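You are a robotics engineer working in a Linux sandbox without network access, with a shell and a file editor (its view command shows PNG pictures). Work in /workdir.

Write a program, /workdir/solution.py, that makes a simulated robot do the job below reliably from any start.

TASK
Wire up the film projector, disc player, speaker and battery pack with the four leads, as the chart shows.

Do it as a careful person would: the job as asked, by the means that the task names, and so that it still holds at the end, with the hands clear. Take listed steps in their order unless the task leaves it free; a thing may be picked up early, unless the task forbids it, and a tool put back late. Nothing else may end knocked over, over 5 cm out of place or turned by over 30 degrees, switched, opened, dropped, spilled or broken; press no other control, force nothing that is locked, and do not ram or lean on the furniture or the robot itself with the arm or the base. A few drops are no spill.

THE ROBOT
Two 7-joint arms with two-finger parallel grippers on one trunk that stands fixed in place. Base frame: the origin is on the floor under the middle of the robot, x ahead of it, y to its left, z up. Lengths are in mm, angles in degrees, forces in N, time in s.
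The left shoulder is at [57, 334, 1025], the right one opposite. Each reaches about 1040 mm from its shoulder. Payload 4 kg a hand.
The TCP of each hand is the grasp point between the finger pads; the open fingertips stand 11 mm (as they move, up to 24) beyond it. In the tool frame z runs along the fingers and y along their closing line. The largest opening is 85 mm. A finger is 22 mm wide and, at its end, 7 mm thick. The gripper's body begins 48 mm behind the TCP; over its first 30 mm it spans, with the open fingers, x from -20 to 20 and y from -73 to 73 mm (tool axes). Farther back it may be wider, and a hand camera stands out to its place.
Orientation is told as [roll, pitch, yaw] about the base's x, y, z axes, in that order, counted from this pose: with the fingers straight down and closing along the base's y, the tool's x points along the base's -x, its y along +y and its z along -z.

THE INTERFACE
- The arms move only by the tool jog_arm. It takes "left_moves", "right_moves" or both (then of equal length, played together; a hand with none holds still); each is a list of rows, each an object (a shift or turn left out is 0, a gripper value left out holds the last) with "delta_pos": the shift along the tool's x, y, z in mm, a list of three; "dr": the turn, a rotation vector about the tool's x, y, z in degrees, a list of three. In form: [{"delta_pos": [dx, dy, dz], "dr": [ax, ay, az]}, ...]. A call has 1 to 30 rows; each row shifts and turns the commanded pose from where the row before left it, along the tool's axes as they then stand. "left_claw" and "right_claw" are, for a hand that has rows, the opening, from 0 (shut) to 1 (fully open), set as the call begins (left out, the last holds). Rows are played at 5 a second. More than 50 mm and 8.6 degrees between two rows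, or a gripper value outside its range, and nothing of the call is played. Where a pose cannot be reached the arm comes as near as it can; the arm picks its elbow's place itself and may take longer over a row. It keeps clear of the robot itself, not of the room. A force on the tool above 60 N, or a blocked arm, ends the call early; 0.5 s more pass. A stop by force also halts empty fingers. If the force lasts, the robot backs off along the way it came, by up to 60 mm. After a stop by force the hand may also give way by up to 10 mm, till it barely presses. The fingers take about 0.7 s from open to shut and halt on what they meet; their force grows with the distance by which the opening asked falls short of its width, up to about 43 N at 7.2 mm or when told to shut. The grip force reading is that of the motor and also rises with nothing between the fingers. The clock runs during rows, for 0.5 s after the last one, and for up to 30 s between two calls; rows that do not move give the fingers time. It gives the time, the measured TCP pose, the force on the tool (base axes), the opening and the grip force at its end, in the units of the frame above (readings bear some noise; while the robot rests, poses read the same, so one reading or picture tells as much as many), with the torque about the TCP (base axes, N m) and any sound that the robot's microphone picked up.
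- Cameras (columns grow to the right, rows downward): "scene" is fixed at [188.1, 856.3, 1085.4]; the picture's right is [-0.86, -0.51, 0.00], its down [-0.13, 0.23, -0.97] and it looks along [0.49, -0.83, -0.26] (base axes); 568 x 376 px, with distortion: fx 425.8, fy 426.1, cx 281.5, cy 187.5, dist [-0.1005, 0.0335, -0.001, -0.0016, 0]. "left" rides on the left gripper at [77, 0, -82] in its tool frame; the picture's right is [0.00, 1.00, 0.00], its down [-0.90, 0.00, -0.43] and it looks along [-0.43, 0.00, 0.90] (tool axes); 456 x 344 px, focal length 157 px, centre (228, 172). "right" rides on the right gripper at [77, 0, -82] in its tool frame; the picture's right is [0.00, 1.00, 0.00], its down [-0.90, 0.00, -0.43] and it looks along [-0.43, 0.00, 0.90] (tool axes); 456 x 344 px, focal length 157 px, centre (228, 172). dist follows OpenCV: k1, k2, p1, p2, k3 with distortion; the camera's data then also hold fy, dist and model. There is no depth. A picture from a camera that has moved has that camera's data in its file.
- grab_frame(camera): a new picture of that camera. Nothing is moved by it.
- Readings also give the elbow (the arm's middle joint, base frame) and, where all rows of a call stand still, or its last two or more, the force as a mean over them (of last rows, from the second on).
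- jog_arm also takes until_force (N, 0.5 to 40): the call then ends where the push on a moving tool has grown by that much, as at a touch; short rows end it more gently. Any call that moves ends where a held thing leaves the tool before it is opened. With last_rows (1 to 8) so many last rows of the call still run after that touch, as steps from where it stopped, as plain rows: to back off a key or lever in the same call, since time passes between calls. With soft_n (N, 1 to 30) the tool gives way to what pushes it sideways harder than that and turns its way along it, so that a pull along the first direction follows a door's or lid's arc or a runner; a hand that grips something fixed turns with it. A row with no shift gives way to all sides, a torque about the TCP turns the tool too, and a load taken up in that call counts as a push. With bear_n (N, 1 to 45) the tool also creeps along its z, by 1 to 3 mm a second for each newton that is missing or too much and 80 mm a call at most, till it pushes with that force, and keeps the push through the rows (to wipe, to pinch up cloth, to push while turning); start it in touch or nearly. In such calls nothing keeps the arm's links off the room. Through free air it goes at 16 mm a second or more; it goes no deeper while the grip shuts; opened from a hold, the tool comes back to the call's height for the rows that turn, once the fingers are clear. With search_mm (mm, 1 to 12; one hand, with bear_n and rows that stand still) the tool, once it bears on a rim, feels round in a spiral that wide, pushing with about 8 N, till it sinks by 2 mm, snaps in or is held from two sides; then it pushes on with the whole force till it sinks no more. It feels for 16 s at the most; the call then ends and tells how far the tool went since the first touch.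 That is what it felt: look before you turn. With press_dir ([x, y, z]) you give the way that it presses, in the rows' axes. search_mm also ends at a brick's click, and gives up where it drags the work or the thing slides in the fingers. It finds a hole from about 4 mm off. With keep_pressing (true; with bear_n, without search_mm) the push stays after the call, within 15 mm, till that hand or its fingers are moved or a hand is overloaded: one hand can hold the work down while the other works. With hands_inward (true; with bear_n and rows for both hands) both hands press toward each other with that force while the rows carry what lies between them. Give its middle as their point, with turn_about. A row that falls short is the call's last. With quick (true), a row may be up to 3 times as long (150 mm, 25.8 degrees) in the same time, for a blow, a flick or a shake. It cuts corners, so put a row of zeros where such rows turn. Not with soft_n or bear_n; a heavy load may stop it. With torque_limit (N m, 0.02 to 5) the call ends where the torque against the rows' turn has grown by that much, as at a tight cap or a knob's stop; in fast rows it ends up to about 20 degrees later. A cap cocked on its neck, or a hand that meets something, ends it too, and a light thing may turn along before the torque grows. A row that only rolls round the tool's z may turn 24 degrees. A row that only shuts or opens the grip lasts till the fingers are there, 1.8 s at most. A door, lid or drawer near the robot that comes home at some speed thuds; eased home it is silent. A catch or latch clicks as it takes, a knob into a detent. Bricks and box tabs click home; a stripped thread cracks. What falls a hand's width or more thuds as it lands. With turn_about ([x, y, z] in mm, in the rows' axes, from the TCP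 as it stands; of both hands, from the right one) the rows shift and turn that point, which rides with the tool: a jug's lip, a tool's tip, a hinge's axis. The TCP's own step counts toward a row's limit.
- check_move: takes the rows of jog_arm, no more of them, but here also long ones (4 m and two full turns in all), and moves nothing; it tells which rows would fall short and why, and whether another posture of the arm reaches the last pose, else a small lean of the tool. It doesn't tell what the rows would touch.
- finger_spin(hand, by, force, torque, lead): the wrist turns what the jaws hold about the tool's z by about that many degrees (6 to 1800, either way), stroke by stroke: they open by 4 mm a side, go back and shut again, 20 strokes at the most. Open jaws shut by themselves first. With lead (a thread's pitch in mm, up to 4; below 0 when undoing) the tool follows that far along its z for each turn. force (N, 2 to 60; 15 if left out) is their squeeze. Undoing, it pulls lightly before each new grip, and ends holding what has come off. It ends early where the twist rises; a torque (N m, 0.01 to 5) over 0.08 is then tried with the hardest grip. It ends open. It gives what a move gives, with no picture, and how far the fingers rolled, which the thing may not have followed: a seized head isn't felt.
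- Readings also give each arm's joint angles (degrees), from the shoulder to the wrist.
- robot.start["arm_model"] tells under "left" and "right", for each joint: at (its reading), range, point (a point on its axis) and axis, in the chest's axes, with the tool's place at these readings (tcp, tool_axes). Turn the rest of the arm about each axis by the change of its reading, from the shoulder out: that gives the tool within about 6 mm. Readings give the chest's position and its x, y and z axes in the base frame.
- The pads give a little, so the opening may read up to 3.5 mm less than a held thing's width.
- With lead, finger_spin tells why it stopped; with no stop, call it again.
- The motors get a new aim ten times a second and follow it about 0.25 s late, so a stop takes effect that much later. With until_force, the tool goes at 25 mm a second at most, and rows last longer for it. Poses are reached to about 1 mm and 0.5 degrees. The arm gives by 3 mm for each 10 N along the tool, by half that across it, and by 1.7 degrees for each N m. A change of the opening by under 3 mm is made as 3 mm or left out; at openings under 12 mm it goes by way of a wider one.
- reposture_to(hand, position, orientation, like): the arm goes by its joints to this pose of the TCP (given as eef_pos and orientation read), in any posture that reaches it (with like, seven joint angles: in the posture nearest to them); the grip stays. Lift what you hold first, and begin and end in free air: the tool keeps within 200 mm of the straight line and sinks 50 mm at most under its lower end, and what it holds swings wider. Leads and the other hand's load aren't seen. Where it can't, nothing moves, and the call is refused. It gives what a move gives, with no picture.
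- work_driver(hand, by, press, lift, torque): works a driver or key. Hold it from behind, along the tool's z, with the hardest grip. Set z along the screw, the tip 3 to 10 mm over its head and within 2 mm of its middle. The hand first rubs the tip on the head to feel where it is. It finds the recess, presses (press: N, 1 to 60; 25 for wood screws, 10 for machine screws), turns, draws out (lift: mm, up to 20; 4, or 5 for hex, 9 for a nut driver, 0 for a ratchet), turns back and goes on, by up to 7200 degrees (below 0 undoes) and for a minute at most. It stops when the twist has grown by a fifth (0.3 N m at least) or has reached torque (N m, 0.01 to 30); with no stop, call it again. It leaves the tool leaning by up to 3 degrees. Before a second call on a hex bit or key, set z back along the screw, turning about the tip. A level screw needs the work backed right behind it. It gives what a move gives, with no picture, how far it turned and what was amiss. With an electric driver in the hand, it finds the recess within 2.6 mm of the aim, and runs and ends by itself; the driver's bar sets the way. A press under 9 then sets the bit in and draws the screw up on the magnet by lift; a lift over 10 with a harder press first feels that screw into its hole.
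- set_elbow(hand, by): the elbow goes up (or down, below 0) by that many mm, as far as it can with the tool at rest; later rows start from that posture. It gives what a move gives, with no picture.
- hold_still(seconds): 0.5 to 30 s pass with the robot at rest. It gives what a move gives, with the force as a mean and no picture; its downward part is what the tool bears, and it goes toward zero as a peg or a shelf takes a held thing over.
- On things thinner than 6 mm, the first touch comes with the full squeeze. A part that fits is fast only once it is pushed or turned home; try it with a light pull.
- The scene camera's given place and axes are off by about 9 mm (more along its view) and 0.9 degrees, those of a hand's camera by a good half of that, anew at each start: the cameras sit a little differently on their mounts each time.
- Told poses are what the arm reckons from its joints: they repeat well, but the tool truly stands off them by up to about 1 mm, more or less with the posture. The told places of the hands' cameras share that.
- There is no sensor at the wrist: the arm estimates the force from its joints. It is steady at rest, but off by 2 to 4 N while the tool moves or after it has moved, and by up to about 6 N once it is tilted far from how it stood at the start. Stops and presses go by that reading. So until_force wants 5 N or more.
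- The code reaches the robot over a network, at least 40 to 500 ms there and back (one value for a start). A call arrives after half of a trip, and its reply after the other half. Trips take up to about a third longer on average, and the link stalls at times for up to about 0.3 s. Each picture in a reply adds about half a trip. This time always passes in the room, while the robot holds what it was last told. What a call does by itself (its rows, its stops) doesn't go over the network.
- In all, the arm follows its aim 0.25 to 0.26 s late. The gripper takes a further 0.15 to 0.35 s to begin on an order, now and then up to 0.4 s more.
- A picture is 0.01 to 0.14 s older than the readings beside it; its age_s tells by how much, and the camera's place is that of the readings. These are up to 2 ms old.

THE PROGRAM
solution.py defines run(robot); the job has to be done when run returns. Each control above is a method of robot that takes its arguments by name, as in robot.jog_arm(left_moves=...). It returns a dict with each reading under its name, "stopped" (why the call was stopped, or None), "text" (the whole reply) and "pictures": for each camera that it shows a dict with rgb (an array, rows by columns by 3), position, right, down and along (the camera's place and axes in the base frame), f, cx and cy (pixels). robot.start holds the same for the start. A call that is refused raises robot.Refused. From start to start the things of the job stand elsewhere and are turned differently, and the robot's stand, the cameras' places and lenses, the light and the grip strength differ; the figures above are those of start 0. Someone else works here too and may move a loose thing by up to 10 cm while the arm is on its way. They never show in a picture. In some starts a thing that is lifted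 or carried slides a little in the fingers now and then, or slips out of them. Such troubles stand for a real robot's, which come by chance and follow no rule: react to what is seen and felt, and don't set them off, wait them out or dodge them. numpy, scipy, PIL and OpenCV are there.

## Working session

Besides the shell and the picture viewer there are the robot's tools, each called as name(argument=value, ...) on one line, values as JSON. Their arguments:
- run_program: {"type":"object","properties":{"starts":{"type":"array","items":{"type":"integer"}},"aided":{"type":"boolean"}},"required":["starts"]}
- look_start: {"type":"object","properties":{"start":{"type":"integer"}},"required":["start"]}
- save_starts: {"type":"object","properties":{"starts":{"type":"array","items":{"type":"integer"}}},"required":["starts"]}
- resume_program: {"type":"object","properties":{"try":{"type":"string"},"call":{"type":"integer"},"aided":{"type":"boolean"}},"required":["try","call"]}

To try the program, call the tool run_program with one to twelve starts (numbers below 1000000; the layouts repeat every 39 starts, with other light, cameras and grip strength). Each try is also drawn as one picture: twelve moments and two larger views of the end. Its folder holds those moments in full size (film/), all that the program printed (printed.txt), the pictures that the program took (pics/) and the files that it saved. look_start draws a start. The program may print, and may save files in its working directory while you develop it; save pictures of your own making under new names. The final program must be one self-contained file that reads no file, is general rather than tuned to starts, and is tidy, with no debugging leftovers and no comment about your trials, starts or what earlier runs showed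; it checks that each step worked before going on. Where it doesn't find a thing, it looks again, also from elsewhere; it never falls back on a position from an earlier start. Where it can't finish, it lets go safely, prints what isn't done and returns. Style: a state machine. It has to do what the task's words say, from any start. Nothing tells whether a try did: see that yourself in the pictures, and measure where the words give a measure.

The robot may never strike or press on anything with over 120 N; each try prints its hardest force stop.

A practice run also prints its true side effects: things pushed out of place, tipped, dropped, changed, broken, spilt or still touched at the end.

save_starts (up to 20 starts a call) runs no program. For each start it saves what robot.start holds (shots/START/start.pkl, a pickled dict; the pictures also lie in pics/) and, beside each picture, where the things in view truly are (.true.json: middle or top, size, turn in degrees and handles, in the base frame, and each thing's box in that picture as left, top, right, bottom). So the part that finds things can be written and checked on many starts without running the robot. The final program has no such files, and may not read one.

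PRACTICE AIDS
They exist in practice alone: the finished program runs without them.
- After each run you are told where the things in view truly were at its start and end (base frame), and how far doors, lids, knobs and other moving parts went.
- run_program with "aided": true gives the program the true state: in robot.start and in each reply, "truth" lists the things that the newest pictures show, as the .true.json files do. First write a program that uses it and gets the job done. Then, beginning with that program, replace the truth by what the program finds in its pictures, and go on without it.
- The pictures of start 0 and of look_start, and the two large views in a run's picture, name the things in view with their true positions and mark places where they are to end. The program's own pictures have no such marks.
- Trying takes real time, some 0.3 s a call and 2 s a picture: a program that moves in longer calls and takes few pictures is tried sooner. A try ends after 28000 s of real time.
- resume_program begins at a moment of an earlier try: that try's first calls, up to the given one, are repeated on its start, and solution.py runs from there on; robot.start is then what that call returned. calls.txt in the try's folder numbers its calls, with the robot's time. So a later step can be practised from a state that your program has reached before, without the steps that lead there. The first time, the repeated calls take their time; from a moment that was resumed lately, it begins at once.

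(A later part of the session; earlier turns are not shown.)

run_program(starts=[1016,1018,1021,1022,1026,1027,1028,1029,1032,1034,1036,1037])

```text
start 1016: the program ran to its end; ended at 573 s after 429 calls; force stops 0; side effects: none; picture: runs/030_start1016/film.png
truly, at the start (base frame, mm): white lead middle [512.0, 346.0, 742.0]; white plug middle [597.0, 424.0, 744.0], turned -85.0 degrees; white plug middle [611.0, 285.0, 745.0], turned -85.0 degrees; blue lead middle [450.0, -26.0, 741.0]; blue plug middle [569.0, 96.0, 746.0], turned -96.0 degrees; blue plug middle [539.0, -172.0, 746.0], turned -96.0 degrees; red lead middle [524.0, -23.0, 742.0]; red plug middle [621.0, -18.0, 746.0], turned -114.0 degrees; red plug middle [584.0, -100.0, 746.0], turned -114.0 degrees; green lead middle [527.0, -287.0, 742.0]; green plug middle [627.0, -261.0, 745.0], turned -104.0 degrees; green plug middle [602.0, -358.0, 745.0], turned -104.0 degrees; battery pack middle [760.0, 130.0, 788.0], turned -90.0 degrees; disc player middle [760.0, 320.0, 774.0], turned -90.0 degrees
truly, at the end (base frame, mm): white lead middle [583.0, 265.0, 759.0]; white plug middle [665.0, 365.0, 776.0], turned -90.0 degrees; white plug middle [665.0, 163.0, 776.0], turned -90.0 degrees; blue lead middle [579.0, 108.0, 753.0]; blue plug middle [666.0, 275.0, 776.0], turned -90.0 degrees; blue plug middle [666.0, -62.0, 775.0], turned -90.0 degrees; red lead middle [581.0, 51.0, 763.0]; red plug middle [666.0, 97.0, 776.0], turned -90.0 degrees; red plug middle [666.0, 1.0, 776.0], turned -90.0 degrees; green lead middle [579.0, -252.0, 764.0]; green plug middle [667.0, -190.0, 776.0], turned -90.0 degrees; green plug middle [667.0, -314.0, 776.0],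 turned -90.0 degrees
VIDEO OUT of the disc player: the plug is moved out of the other leads' way
19 V of the battery pack: plugged in
19 V IN of the film projector: plugged in
SOUND IN of the speaker: plugged in
SOUND OUT of the film projector: plugged in
VIDEO IN of the film projector: the plug has missed the hole
VIDEO IN of the film projector: plugged in
5 V IN of the disc player: plugged in
5 V of the battery pack: plugged in
VIDEO OUT of the disc player: plugged in
All four leads are plugged in.

start 1018: the program ran to its end; ended at 643 s after 442 calls; force stops 0; side effects: none; picture: runs/030_start1018/film.png
truly, at the start (base frame, mm): white lead middle [604.0, 434.0, 742.0]; white plug middle [715.0, 469.0, 744.0], turned -110.0 degrees; white plug middle [668.0, 337.0, 745.0], turned -110.0 degrees; blue lead middle [505.0, 70.0, 741.0]; blue plug middle [601.0, 212.0, 746.0], turned -86.0 degrees; blue plug middle [619.0, -58.0, 746.0], turned -86.0 degrees; red lead middle [582.0, -163.0, 744.0]; red plug middle [659.0, -104.0, 746.0], turned -81.0 degrees; red plug middle [674.0, -192.0, 746.0], turned -81.0 degrees; green lead middle [577.0, -190.0, 742.0]; green plug middle [671.0, -144.0, 745.0], turned -92.0 degrees; green plug middle [663.0, -244.0, 745.0], turned -93.0 degrees; speaker middle [810.0, -315.0, 825.0], turned -90.0 degrees
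truly, at the end (base frame, mm): white lead middle [632.0, 263.0, 756.0]; white plug middle [715.0, 365.0, 776.0], turned -90.0 degrees; white plug middle [710.0, 160.0, 776.0], turned -90.0 degrees; blue lead middle [628.0, 107.0, 753.0]; blue plug middle [716.0, 275.0, 776.0], turned -90.0 degrees; blue plug middle [716.0, -63.0, 776.0], turned -90.0 degrees; red lead middle [629.0, 46.0, 763.0]; red plug middle [713.0, 93.0, 776.0], turned -88.0 degrees; red plug middle [715.0, 0.0, 776.0], turned -90.0 degrees; green lead middle [631.0, -255.0, 761.0]; green plug middle [718.0, -190.0, 776.0], turned -90.0 degrees; green plug middle [719.0, -315.0, 776.0], turned -90.0 degrees
19 V of the battery pack: plugged in
19 V IN of the film projector: the plug is laid down to be taken anew
19 V IN of the film projector: plugged in
SOUND IN of the speaker: plugged in
SOUND OUT of the film projector: plugged in
VIDEO IN of the film projector: plugged in
VIDEO OUT of the disc player: the plug is moved out of the other leads' way
5 V of the battery pack: plugged in
5 V IN of the disc player: plugged in
VIDEO OUT of the disc player: plugged in
All four leads are plugged in.

start 1021: the program ran to its end; ended at 645 s after 424 calls; force stops 0; side effects: none; picture: runs/030_start1021/film.png
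truly, at the start (base frame, mm): white lead middle [532.0, 262.0, 743.0]; white plug middle [644.0, 293.0, 744.0], turned -112.0 degrees; white plug middle [592.0, 162.0, 745.0], turned -112.0 degrees; blue lead middle [519.0, 87.0, 742.0]; blue plug middle [629.0, 218.0, 746.0], turned -92.0 degrees; blue plug middle [619.0, -52.0, 746.0], turned -92.0 degrees; red lead middle [575.0, -174.0, 742.0]; red plug middle [658.0, -123.0, 746.0], turned -86.0 degrees; red plug middle [664.0, -213.0, 746.0], turned -86.0 degrees; green lead middle [489.0, -193.0, 743.0]; green plug middle [590.0, -170.0, 746.0], turned -105.0 degrees; green plug middle [561.0, -266.0, 745.0], turned -107.0 degrees
truly, at the end (base frame, mm): white lead middle [631.0, 264.0, 763.0]; white plug middle [715.0, 364.0, 776.0], turned -89.0 degrees; white plug middle [715.0, 163.0, 776.0], turned -91.0 degrees; blue lead middle [629.0, 106.0, 753.0]; blue plug middle [716.0, 275.0, 776.0], turned -90.0 degrees; blue plug middle [716.0, -62.0, 776.0], turned -91.0 degrees; red lead middle [631.0, 50.0, 763.0]; red plug middle [715.0, 97.0, 776.0], turned -90.0 degrees; red plug middle [716.0, 0.0, 776.0], turned -90.0 degrees; green lead middle [631.0, -249.0, 760.0]; green plug middle [718.0, -190.0, 776.0], turned -90.0 degrees; green plug middle [718.0, -315.0, 776.0], turned -90.0 degrees
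SOUND IN of the speaker: the plug is moved out of the other leads' way
SOUND OUT of the film projector: the plug is moved out of the other leads' way
19 V of the battery pack: plugged in
19 V IN of the film projector: plugged in
SOUND OUT of the film projector: plugged in
SOUND IN of the speaker: plugged in
VIDEO IN of the film projector: plugged in
5 V IN of the disc player: plugged in
5 V of the battery pack: plugged in
VIDEO OUT of the disc player: plugged in
All four leads are plugged in.

start 1022: the program ran to its end; ended at 530 s after 407 calls; force stops 0; side effects: none; picture: runs/030_start1022/film.png
truly, at the start (base frame, mm): white lead middle [475.0, 317.0, 742.0]; white plug middle [532.0, 418.0, 744.0], turned -67.0 degrees; white plug middle [589.0, 290.0, 745.0], turned -67.0 degrees; blue lead middle [458.0, 52.0, 742.0]; blue plug middle [505.0, 217.0, 746.0], turned -68.0 degrees; blue plug middle [606.0, -34.0, 746.0], turned -68.0 degrees; red lead middle [520.0, -164.0, 742.0]; red plug middle [598.0, -105.0, 746.0], turned -80.0 degrees; red plug middle [613.0, -194.0, 746.0], turned -80.0 degrees; green lead middle [510.0, -275.0, 742.0]; green plug middle [607.0, -239.0, 745.0], turned -98.0 degrees; green plug middle [592.0, -338.0, 745.0], turned -98.0 degrees; battery pack middle [760.0, 130.0, 788.0], turned -90.0 degrees; disc player middle [760.0, 320.0, 774.0], turned -90.0 degrees; speaker middle [760.0, -315.0, 825.0], turned -90.0 degrees
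truly, at the end (base frame, mm): white lead middle [583.0, 263.0, 757.0]; white plug middle [665.0, 365.0, 776.0], turned -90.0 degrees; white plug middle [665.0, 163.0, 776.0], turned -91.0 degrees; blue lead middle [579.0, 108.0, 753.0]; blue plug middle [666.0, 275.0, 776.0], turned -90.0 degrees; blue plug middle [666.0, -63.0, 776.0], turned -90.0 degrees; red lead middle [581.0, 49.0, 762.0]; red plug middle [665.0, 97.0, 776.0], turned -89.0 degrees; red plug middle [666.0, 0.0, 776.0], turned -90.0 degrees; green lead middle [580.0, -252.0, 764.0]; green plug middle [669.0, -190.0, 776.0], turned -90.0 degrees; green plug middle [668.0, -315.0, 776.0], turned -90.0 degrees
19 V of the battery pack: plugged in
19 V IN of the film projector: plugged in
SOUND IN of the speaker: plugged in
SOUND OUT of the film projector: plugged in
VIDEO IN of the film projector: plugged in
VIDEO OUT of the disc player: the plug is moved out of the other leads' way
5 V of the battery pack: plugged in
5 V IN of the disc player: plugged in
VIDEO OUT of the disc player: plugged in
All four leads are plugged in.

start 1026: the program ran to its end; ended at 578 s after 439 calls; force stops 0; side effects: none; picture: runs/030_start1026/film.png
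truly, at the start (base frame, mm): white lead middle [411.0, 301.0, 739.0]; white plug middle [488.0, 388.0, 744.0], turned -79.0 degrees; white plug middle [515.0, 250.0, 745.0], turned -79.0 degrees; blue lead middle [444.0, 7.0, 739.0]; blue plug middle [564.0, 130.0, 746.0], turned -96.0 degrees; blue plug middle [534.0, -139.0, 747.0], turned -97.0 degrees; red lead middle [544.0, -162.0, 742.0]; red plug middle [637.0, -134.0, 746.0], turned -101.0 degrees; red plug middle [620.0, -223.0, 746.0], turned -101.0 degrees; green lead middle [489.0, -357.0, 742.0]; green plug middle [564.0, -286.0, 745.0], turned -76.0 degrees; green plug middle [589.0, -383.0, 745.0], turned -76.0 degrees; speaker middle [760.0, -315.0, 825.0], turned -90.0 degrees; film projector middle [771.0, -95.0, 788.0], turned -90.0 degrees; battery pack middle [760.0, 130.0, 788.0], turned -90.0 degrees
truly, at the end (base frame, mm): white lead middle [582.0, 266.0, 756.0]; white plug middle [665.0, 365.0, 776.0], turned -90.0 degrees; white plug middle [664.0, 165.0, 776.0], turned -95.0 degrees; blue lead middle [578.0, 108.0, 752.0]; blue plug middle [666.0, 275.0, 775.0], turned -90.0 degrees; blue plug middle [666.0, -62.0, 775.0], turned -91.0 degrees; red lead middle [581.0, 50.0, 761.0]; red plug middle [666.0, 97.0, 776.0], turned -90.0 degrees; red plug middle [665.0, 0.0, 776.0], turned -90.0 degrees; green lead middle [581.0, -249.0, 762.0]; green plug middle [669.0, -190.0, 776.0], turned -90.0 degrees; green plug middle [667.0, -315.0, 776.0], turned -89.0 degrees
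VIDEO IN of the film projector: the plug is moved out of the other leads' way
19 V of the battery pack: plugged in
19 V IN of the film projector: plugged in
SOUND OUT of the film projector: plugged in
SOUND IN of the speaker: plugged in
VIDEO IN of the film projector: the plug is laid down to be taken anew
VIDEO IN of the film projector: plugged in
5 V of the battery pack: plugged in
5 V IN of the disc player: plugged in
VIDEO OUT of the disc player: plugged in
All four leads are plugged in.

start 1027: the program ran to its end; ended at 619 s after 398 calls; force stops 0; side effects: none; picture: runs/030_start1027/film.png
truly, at the start (base frame, mm): white lead middle [533.0, 283.0, 744.0]; white plug middle [628.0, 351.0, 744.0], turned -91.0 degrees; white plug middle [625.0, 211.0, 745.0], turned -92.0 degrees; blue lead middle [510.0, 187.0, 742.0]; blue plug middle [654.0, 281.0, 746.0], turned -109.0 degrees; blue plug middle [569.0, 25.0, 746.0], turned -109.0 degrees; red lead middle [598.0, -93.0, 742.0]; red plug middle [688.0, -57.0, 746.0], turned -96.0 degrees; red plug middle [679.0, -146.0, 746.0], turned -96.0 degrees; green lead middle [541.0, -282.0, 742.0]; green plug middle [624.0, -222.0, 745.0], turned -83.0 degrees; green plug middle [637.0, -321.0, 745.0], turned -83.0 degrees
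truly, at the end (base frame, mm): white lead middle [630.0, 314.0, 762.0]; white plug middle [715.0, 415.0, 776.0], turned -89.0 degrees; white plug middle [714.0, 214.0, 776.0], turned -93.0 degrees; blue lead middle [630.0, 157.0, 752.0]; blue plug middle [716.0, 325.0, 776.0], turned -90.0 degrees; blue plug middle [716.0, -12.0, 776.0], turned -91.0 degrees; red lead middle [631.0, 101.0, 761.0]; red plug middle [716.0, 147.0, 776.0], turned -90.0 degrees; red plug middle [715.0, 50.0, 776.0], turned -90.0 degrees; green lead middle [631.0, -200.0, 762.0]; green plug middle [718.0, -140.0, 776.0], turned -90.0 degrees; green plug middle [719.0, -265.0, 776.0], turned -90.0 degrees
19 V of the battery pack: plugged in
19 V IN of the film projector: plugged in
SOUND OUT of the film projector: plugged in
SOUND IN of the speaker: plugged in
VIDEO IN of the film projector: plugged in
5 V of the battery pack: plugged in
5 V IN of the disc player: plugged in
VIDEO OUT of the disc player: plugged in
All four leads are plugged in.

start 1028: the program ran to its end; ended at 585 s after 444 calls; force stops 0; side effects: none; picture: runs/030_start1028/film.png
truly, at the start (base frame, mm): white lead middle [458.0, 407.0, 742.0]; white plug middle [541.0, 487.0, 744.0], turned -83.0 degrees; white plug middle [558.0, 348.0, 745.0], turned -83.0 degrees; blue lead middle [486.0, 195.0, 742.0]; blue plug middle [636.0, 276.0, 746.0], turned -114.0 degrees; blue plug middle [528.0, 29.0, 746.0], turned -114.0 degrees; red lead middle [523.0, -79.0, 742.0]; red plug middle [616.0, -49.0, 746.0], turned -100.0 degrees; red plug middle [600.0, -138.0, 746.0], turned -100.0 degrees; green lead middle [516.0, -235.0, 742.0]; green plug middle [618.0, -245.0, 745.0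], turned -125.0 degrees; green plug middle [561.0, -327.0, 745.0], turned -125.0 degrees; speaker middle [757.0, -264.0, 825.0], turned -91.0 degrees; film projector middle [771.0, -45.0, 788.0], turned -90.0 degrees; battery pack middle [760.0, 180.0, 788.0], turned -90.0 degrees
truly, at the end (base frame, mm): white lead middle [583.0, 316.0, 757.0]; white plug middle [665.0, 415.0, 776.0], turned -90.0 degrees; white plug middle [666.0, 214.0, 776.0], turned -91.0 degrees; blue lead middle [579.0, 157.0, 754.0]; blue plug middle [666.0, 325.0, 776.0], turned -90.0 degrees; blue plug middle [666.0, -12.0, 776.0], turned -90.0 degrees; red lead middle [581.0, 100.0, 761.0]; red plug middle [665.0, 148.0, 776.0], turned -90.0 degrees; red plug middle [666.0, 50.0, 776.0], turned -90.0 degrees; green lead middle [580.0, -197.0, 763.0]; green plug middle [668.0, -140.0, 776.0], turned -90.0 degrees; green plug middle [667.0, -262.0, 777.0], turned -92.0 degrees; disc player middle [761.0, 370.0, 774.0], turned -90.0 degrees
19 V of the battery pack: plugged in
19 V IN of the film projector: plugged in
SOUND OUT of the film projector: plugged in
SOUND IN of the speaker: plugged in
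VIDEO IN of the film projector: the plug is laid down to be taken anew
VIDEO IN of the film projector: plugged in
VIDEO OUT of the disc player: the plug is moved out of the other leads' way
5 V IN of the disc player: plugged in
5 V of the battery pack: plugged in
VIDEO OUT of the disc player: plugged in
All four leads are plugged in.

start 1029: the program ran to its end; ended at 544 s after 428 calls; force stops 0; side effects: none; picture: runs/030_start1029/film.png
truly, at the start (base frame, mm): white lead middle [516.0, 391.0, 742.0]; white plug middle [624.0, 432.0, 744.0], turned -106.0 degrees; white plug middle [585.0, 298.0, 745.0], turned -106.0 degrees; blue lead middle [535.0, 80.0, 743.0]; blue plug middle [629.0, 221.0, 746.0], turned -85.0 degrees; blue plug middle [653.0, -46.0, 746.0], turned -87.0 degrees; red lead middle [555.0, -39.0, 742.0]; red plug middle [647.0, -7.0, 746.0], turned -99.0 degrees; red plug middle [634.0, -97.0, 746.0], turned -99.0 degrees; green lead middle [605.0, -295.0, 742.0]; green plug middle [677.0, -221.0, 745.0], turned -73.0 degrees; green plug middle [706.0, -317.0, 745.0], turned -73.0 degrees; speaker middle [810.0, -215.0, 825.0], turned -90.0 degrees; film projector middle [821.0, 5.0, 788.0], turned -90.0 degrees
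truly, at the end (base frame, mm): white lead middle [623.0, 376.0, 757.0]; white plug middle [715.0, 465.0, 776.0], turned -90.0 degrees; white plug middle [686.0, 261.0, 776.0], turned -93.0 degrees; blue lead middle [626.0, 212.0, 754.0]; blue plug middle [716.0, 375.0, 776.0], turned -88.0 degrees; blue plug middle [716.0, 38.0, 776.0], turned -91.0 degrees; red lead middle [618.0, 140.0, 761.0]; red plug middle [689.0, 193.0, 775.0], turned -89.0 degrees; red plug middle [716.0, 101.0, 776.0], turned -90.0 degrees; green lead middle [631.0, -149.0, 762.0]; green plug middle [718.0, -89.0, 776.0], turned -90.0 degrees; green plug middle [719.0, -215.0, 776.0], turned -90.0 degrees
VIDEO IN of the film projector: the plug is moved out of the other leads' way
19 V of the battery pack: plugged in
19 V IN of the film projector: plugged in
SOUND OUT of the film projector: plugged in
SOUND IN of the speaker: plugged in
VIDEO IN of the film projector: plugged in
5 V IN of the disc player: plugged in
5 V of the battery pack: plugged in
VIDEO OUT of the disc player: plugged in
All four leads are plugged in.

start 1032: the program ran to its end; ended at 825 s after 502 calls; force stops 0; side effects: none; picture: runs/030_start1032/film.png
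truly, at the start (base frame, mm): white lead middle [495.0, 260.0, 742.0]; white plug middle [610.0, 273.0, 744.0], turned -121.0 degrees; white plug middle [539.0, 152.0, 745.0], turned -121.0 degrees; blue lead middle [530.0, 3.0, 742.0]; blue plug middle [659.0, 129.0, 746.0], turned -100.0 degrees; blue plug middle [611.0, -137.0, 746.0], turned -100.0 degrees; red lead middle [572.0, -265.0, 742.0]; red plug middle [652.0, -210.0, 746.0], turned -83.0 degrees; red plug middle [663.0, -299.0, 746.0], turned -83.0 degrees; green lead middle [545.0, -354.0, 744.0]; green plug middle [586.0, -259.0, 746.0], turned -53.0 degrees; green plug middle [650.0, -346.0, 745.0], turned -57.0 degrees; battery pack middle [789.0, 32.0, 788.0], turned -90.0 degrees; disc player middle [797.0, 219.0, 774.0], turned -89.0 degrees
truly, at the end (base frame, mm): white lead middle [621.0, 167.0, 755.0]; white plug middle [714.0, 261.0, 775.0], turned -87.0 degrees; white plug middle [694.0, 65.0, 776.0], turned -91.0 degrees; blue lead middle [625.0, -1.0, 758.0]; blue plug middle [716.0, 173.0, 775.0], turned -89.0 degrees; blue plug middle [716.0, -162.0, 776.0], turned -90.0 degrees; red lead middle [620.0, -55.0, 762.0]; red plug middle [694.0, -1.0, 776.0], turned -90.0 degrees; red plug middle [716.0, -99.0, 776.0], turned -90.0 degrees; green lead middle [631.0, -353.0, 763.0]; green plug middle [718.0, -289.0, 776.0], turned -90.0 degrees; green plug middle [719.0, -415.0, 776.0], turned -90.0 degrees; red hoop middle [695.0, 787.0, 750.0], turned -90.0 degrees; speaker middle [811.0, -415.0, 825.0], turned -90.0 degrees
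SOUND IN of the speaker: the plug is moved out of the other leads' way
SOUND OUT of the film projector: the plug is moved out of the other leads' way
19 V of the battery pack: plugged in
19 V IN of the film projector: plugged in
SOUND IN of the speaker: plugged in
SOUND OUT of the film projector: plugged in
VIDEO IN of the film projector: plugged in
VIDEO OUT of the disc player: the plug is moved out of the other leads' way
5 V IN of the disc player: plugged in
5 V of the battery pack: the plug has missed the hole
5 V of the battery pack: the plug has slid in the fingers
5 V of the battery pack: the plug is laid down to be taken anew
5 V of the battery pack: plugged in
VIDEO OUT of the disc player: plugged in
All four leads are plugged in.

start 1034: the program ran to its end; ended at 653 s after 468 calls; force stops 0; side effects: none; picture: runs/030_start1034/film.png
truly, at the start (base frame, mm): white lead middle [436.0, 209.0, 741.0]; white plug middle [480.0, 316.0, 744.0], turned -60.0 degrees; white plug middle [552.0, 196.0, 745.0], turned -60.0 degrees; blue lead middle [489.0, -25.0, 742.0]; blue plug middle [575.0, 123.0, 746.0], turned -83.0 degrees; blue plug middle [610.0, -145.0, 746.0], turned -82.0 degrees; red lead middle [524.0, -234.0, 742.0]; red plug middle [613.0, -195.0, 746.0], turned -94.0 degrees; red plug middle [606.0, -285.0, 746.0], turned -94.0 degrees; green lead middle [443.0, -265.0, 743.0]; green plug middle [537.0, -229.0, 746.0], turned -96.0 degrees; green plug middle [529.0, -322.0, 745.0], turned -98.0 degrees; speaker middle [760.0, -315.0, 825.0], turned -90.0 degrees; film projector middle [771.0, -95.0, 788.0], turned -90.0 degrees; battery pack middle [760.0, 130.0, 788.0], turned -90.0 degrees
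truly, at the end (base frame, mm): white lead middle [582.0, 265.0, 757.0]; white plug middle [664.0, 364.0, 776.0], turned -89.0 degrees; white plug middle [665.0, 163.0, 776.0], turned -90.0 degrees; blue lead middle [579.0, 107.0, 753.0]; blue plug middle [666.0, 275.0, 776.0], turned -90.0 degrees; blue plug middle [666.0, -63.0, 776.0], turned -90.0 degrees; red lead middle [580.0, 49.0, 761.0]; red plug middle [665.0, 97.0, 776.0], turned -90.0 degrees; red plug middle [665.0, 0.0, 776.0], turned -89.0 degrees; green lead middle [580.0, -249.0, 762.0]; green plug middle [668.0, -190.0, 776.0], turned -90.0 degrees; green plug middle [668.0, -315.0, 776.0], turned -90.0 degrees
SOUND IN of the speaker: the plug is moved out of the other leads' way
SOUND OUT of the film projector: the plug is moved out of the other leads' way
19 V of the battery pack: plugged in
19 V IN of the film projector: plugged in
SOUND OUT of the film projector: plugged in
SOUND IN of the speaker: plugged in
VIDEO IN of the film projector: plugged in
5 V of the battery pack: plugged in
5 V IN of the disc player: the plug has slipped out of the fingers
5 V IN of the disc player: plugged in
VIDEO OUT of the disc player: plugged in
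All four leads are plugged in.

start 1036: the program ran to its end; ended at 741 s after 411 calls; force stops 0; side effects: none; picture: runs/030_start1036/film.png
truly, at the start (base frame, mm): white lead middle [458.0, 337.0, 742.0]; white plug middle [567.0, 375.0, 744.0], turned -108.0 degrees; white plug middle [525.0, 242.0, 745.0], turned -108.0 degrees; blue lead middle [449.0, 18.0, 741.0]; blue plug middle [519.0, 173.0, 746.0], turned -77.0 degrees; blue plug middle [582.0, -89.0, 746.0], turned -77.0 degrees; red lead middle [553.0, -95.0, 744.0]; red plug middle [639.0, -49.0, 746.0], turned -90.0 degrees; red plug middle [639.0, -139.0, 746.0], turned -90.0 degrees; green lead middle [441.0, -193.0, 742.0]; green plug middle [543.0, -201.0, 745.0], turned -124.0 degrees; green plug middle [488.0, -285.0, 745.0], turned -124.0 degrees; speaker middle [760.0, -365.0, 825.0], turned -90.0 degrees; film projector middle [771.0, -145.0, 788.0], turned -90.0 degrees
truly, at the end (base frame, mm): white lead middle [583.0, 215.0, 757.0]; white plug middle [665.0, 315.0, 776.0], turned -89.0 degrees; white plug middle [665.0, 114.0, 776.0], turned -90.0 degrees; blue lead middle [579.0, 56.0, 753.0]; blue plug middle [666.0, 225.0, 776.0], turned -90.0 degrees; blue plug middle [666.0, -113.0, 776.0], turned -90.0 degrees; red lead middle [581.0, 0.0, 761.0]; red plug middle [666.0, 47.0, 776.0], turned -90.0 degrees; red plug middle [666.0, -50.0, 776.0], turned -89.0 degrees; green lead middle [581.0, -305.0, 761.0]; green plug middle [669.0, -240.0, 776.0], turned -90.0 degrees; green plug middle [668.0, -365.0, 776.0], turned -90.0 degrees; speaker middle [760.0, -365.0, 825.0], turned -90.0 degrees; red hoop middle [645.0, 837.0, 750.0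], turned -90.0 degrees
19 V of the battery pack: plugged in
19 V IN of the film projector: plugged in
SOUND IN of the speaker: plugged in
SOUND OUT of the film projector: plugged in
VIDEO IN of the film projector: plugged in
VIDEO OUT of the disc player: the plug is moved out of the other leads' way
5 V IN of the disc player: plugged in
5 V of the battery pack: plugged in
VIDEO OUT of the disc player: plugged in
All four leads are plugged in.

start 1037: the program ran to its end; ended at 630 s after 451 calls; force stops 0; side effects: none; picture: runs/030_start1037/film.png
truly, at the start (base frame, mm): white lead middle [445.0, 230.0, 743.0]; white plug middle [535.0, 305.0, 744.0], turned -86.0 degrees; white plug middle [541.0, 164.0, 745.0], turned -89.0 degrees; blue lead middle [494.0, 58.0, 742.0]; blue plug middle [578.0, 207.0, 746.0], turned -82.0 degrees; blue plug middle [618.0, -60.0, 746.0], turned -83.0 degrees; red lead middle [473.0, -140.0, 742.0]; red plug middle [551.0, -87.0, 746.0], turned -85.0 degrees; red plug middle [566.0, -166.0, 746.0], turned -79.0 degrees; green lead middle [530.0, -344.0, 742.0]; green plug middle [588.0, -259.0, 745.0], turned -63.0 degrees; green plug middle [633.0, -348.0, 745.0], turned -63.0 degrees; speaker middle [760.0, -315.0, 825.0], turned -90.0 degrees
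truly, at the end (base frame, mm): white lead middle [583.0, 265.0, 757.0]; white plug middle [665.0, 364.0, 776.0], turned -89.0 degrees; white plug middle [666.0, 164.0, 776.0], turned -91.0 degrees; blue lead middle [578.0, 105.0, 753.0]; blue plug middle [666.0, 274.0, 776.0], turned -90.0 degrees; blue plug middle [666.0, -62.0, 776.0], turned -91.0 degrees; red lead middle [581.0, 51.0, 763.0]; red plug middle [665.0, 97.0, 776.0], turned -90.0 degrees; red plug middle [667.0, 1.0, 776.0], turned -90.0 degrees; green lead middle [580.0, -253.0, 763.0]; green plug middle [668.0, -189.0, 776.0], turned -90.0 degrees; green plug middle [668.0, -315.0, 776.0], turned -90.0 degrees
19 V of the battery pack: the plug is laid down to be taken anew
19 V of the battery pack: plugged in
19 V IN of the film projector: plugged in
SOUND IN of the speaker: plugged in
SOUND OUT of the film projector: plugged in
VIDEO IN of the film projector: plugged in
5 V of the battery pack: plugged in
5 V IN of the disc player: plugged in
VIDEO OUT of the disc player: the plug is laid down to be taken anew
VIDEO OUT of the disc player: plugged in
All four leads are plugged in.
```

View /workdir/runs/030_start1029/film.png

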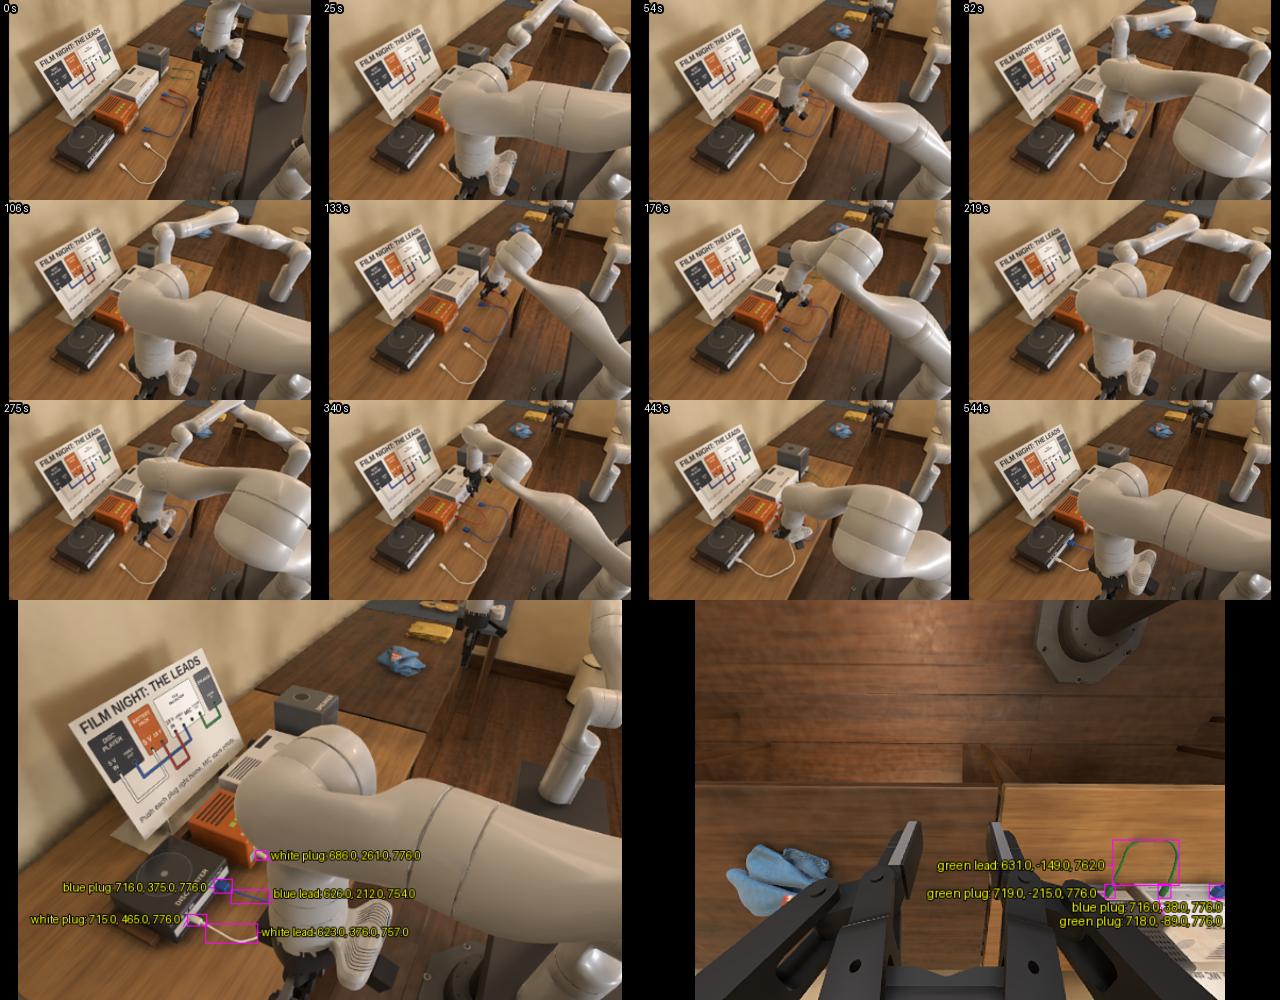

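View /workdir/runs/030_start1034/film.png

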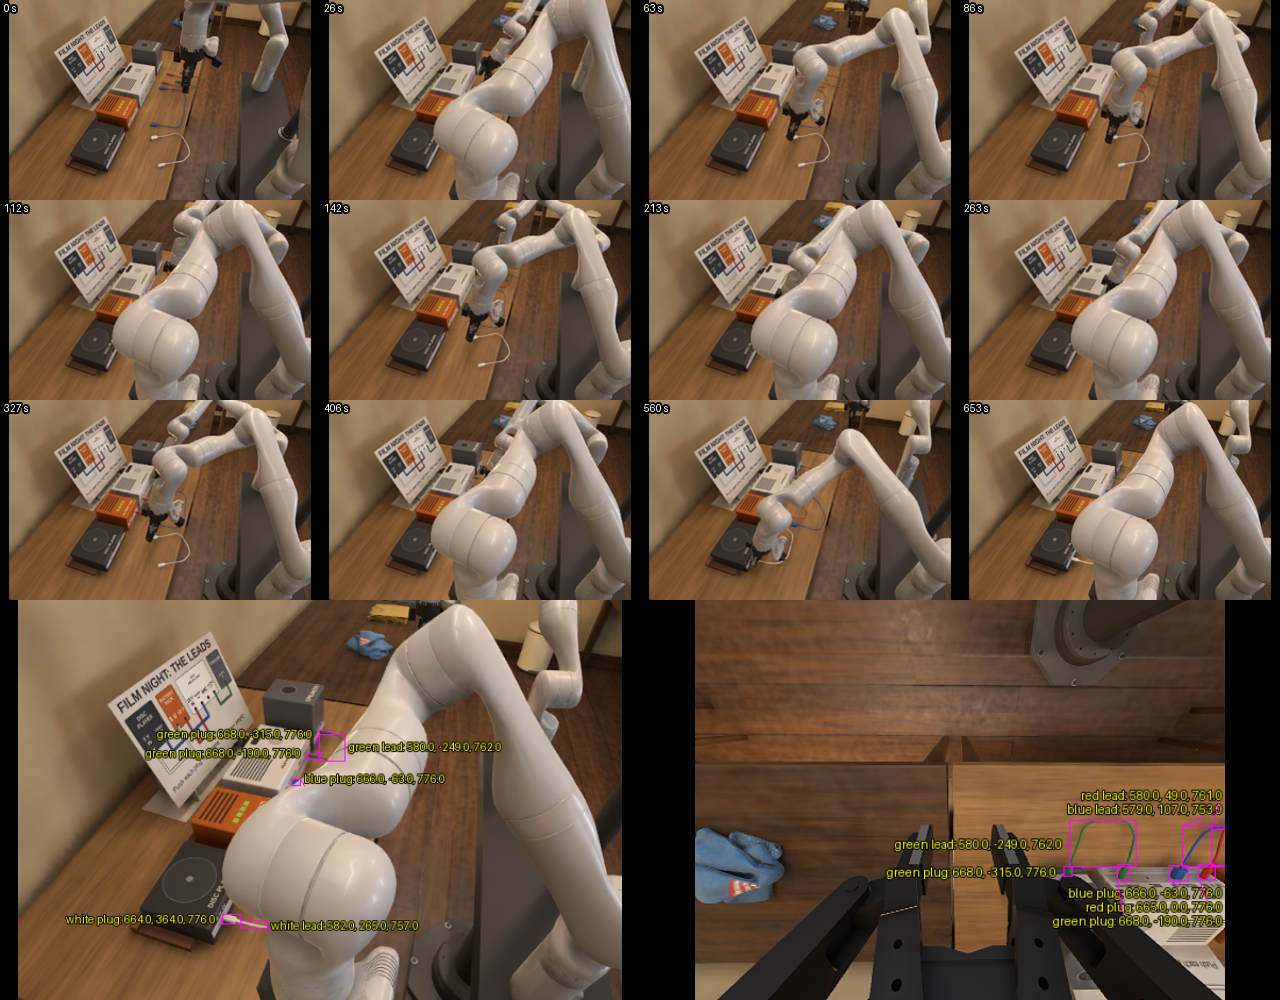

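```bash
cd /workdir && ls runs/030_start1029 runs/030_start1029/film; ls runs/030_start1029/pics | tail -5; grep -h "#cal " runs/02*_start15/dev.txt | cut -c100-400
```

```text
runs/030_start1029:
calls.txt
film
film.png
pics
printed.txt
solution.py

runs/030_start1029/film:
00_0s.png
01_25s.png
02_54s.png
03_82s.png
04_106s.png
05_133s.png
06_176s.png
07_219s.png
08_275s.png
09_340s.png
10_443s.png
11_544s.png
469_left.png
471_left.json
471_left.png
473_left.json
473_left.png
, -0.1, -0.1, -0.4]), np.float64(739.22))] {'b': array([701.3, 229.1,   0.8]), 'd': array([729.9, 422.2,   0.4]), 's': array([ 736.7, -209.6,   -0.4]), 'f': array([732.4,   6.4,   0.2])}
, -0.2, -0.1, -0.4]), np.float64(739.05))] {'b': array([700.9, 228.3,   0.5]), 'd': array([731.1, 422. ,   0.4]), 's': array([ 730.8, -209.6,   -1.3]), 'f': array([730.8,   4.9,  -0.2])}
 -0.2, -0.2, -0.5]), np.float64(739.21))] {'b': array([701.2, 228.8,   0.6]), 'd': array([730.5, 422.1,   0.4]), 's': array([ 737.6, -209.7,   -0.5]), 'f': array([731.8,   5.8,   0.1])}
, -0.1, -0.2, -0.3]), np.float64(738.99))] {'b': array([700.7, 228.9,   0.7]), 'd': array([729.9, 422. ,   0.2]), 's': array([ 732.8, -209.6,   -0.1]), 'f': array([731.3,   5.8,  -0.1])}
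, -0.1, -0.1, -0.4]), np.float64(739.03))] {'b': array([700.9, 228.7,   0.7]), 'd': array([730.3, 422.1,   0.2]), 's': array([ 732.4, -209.5,   -0.5]), 'f': array([731.2,   5.2,  -0.2])}
```

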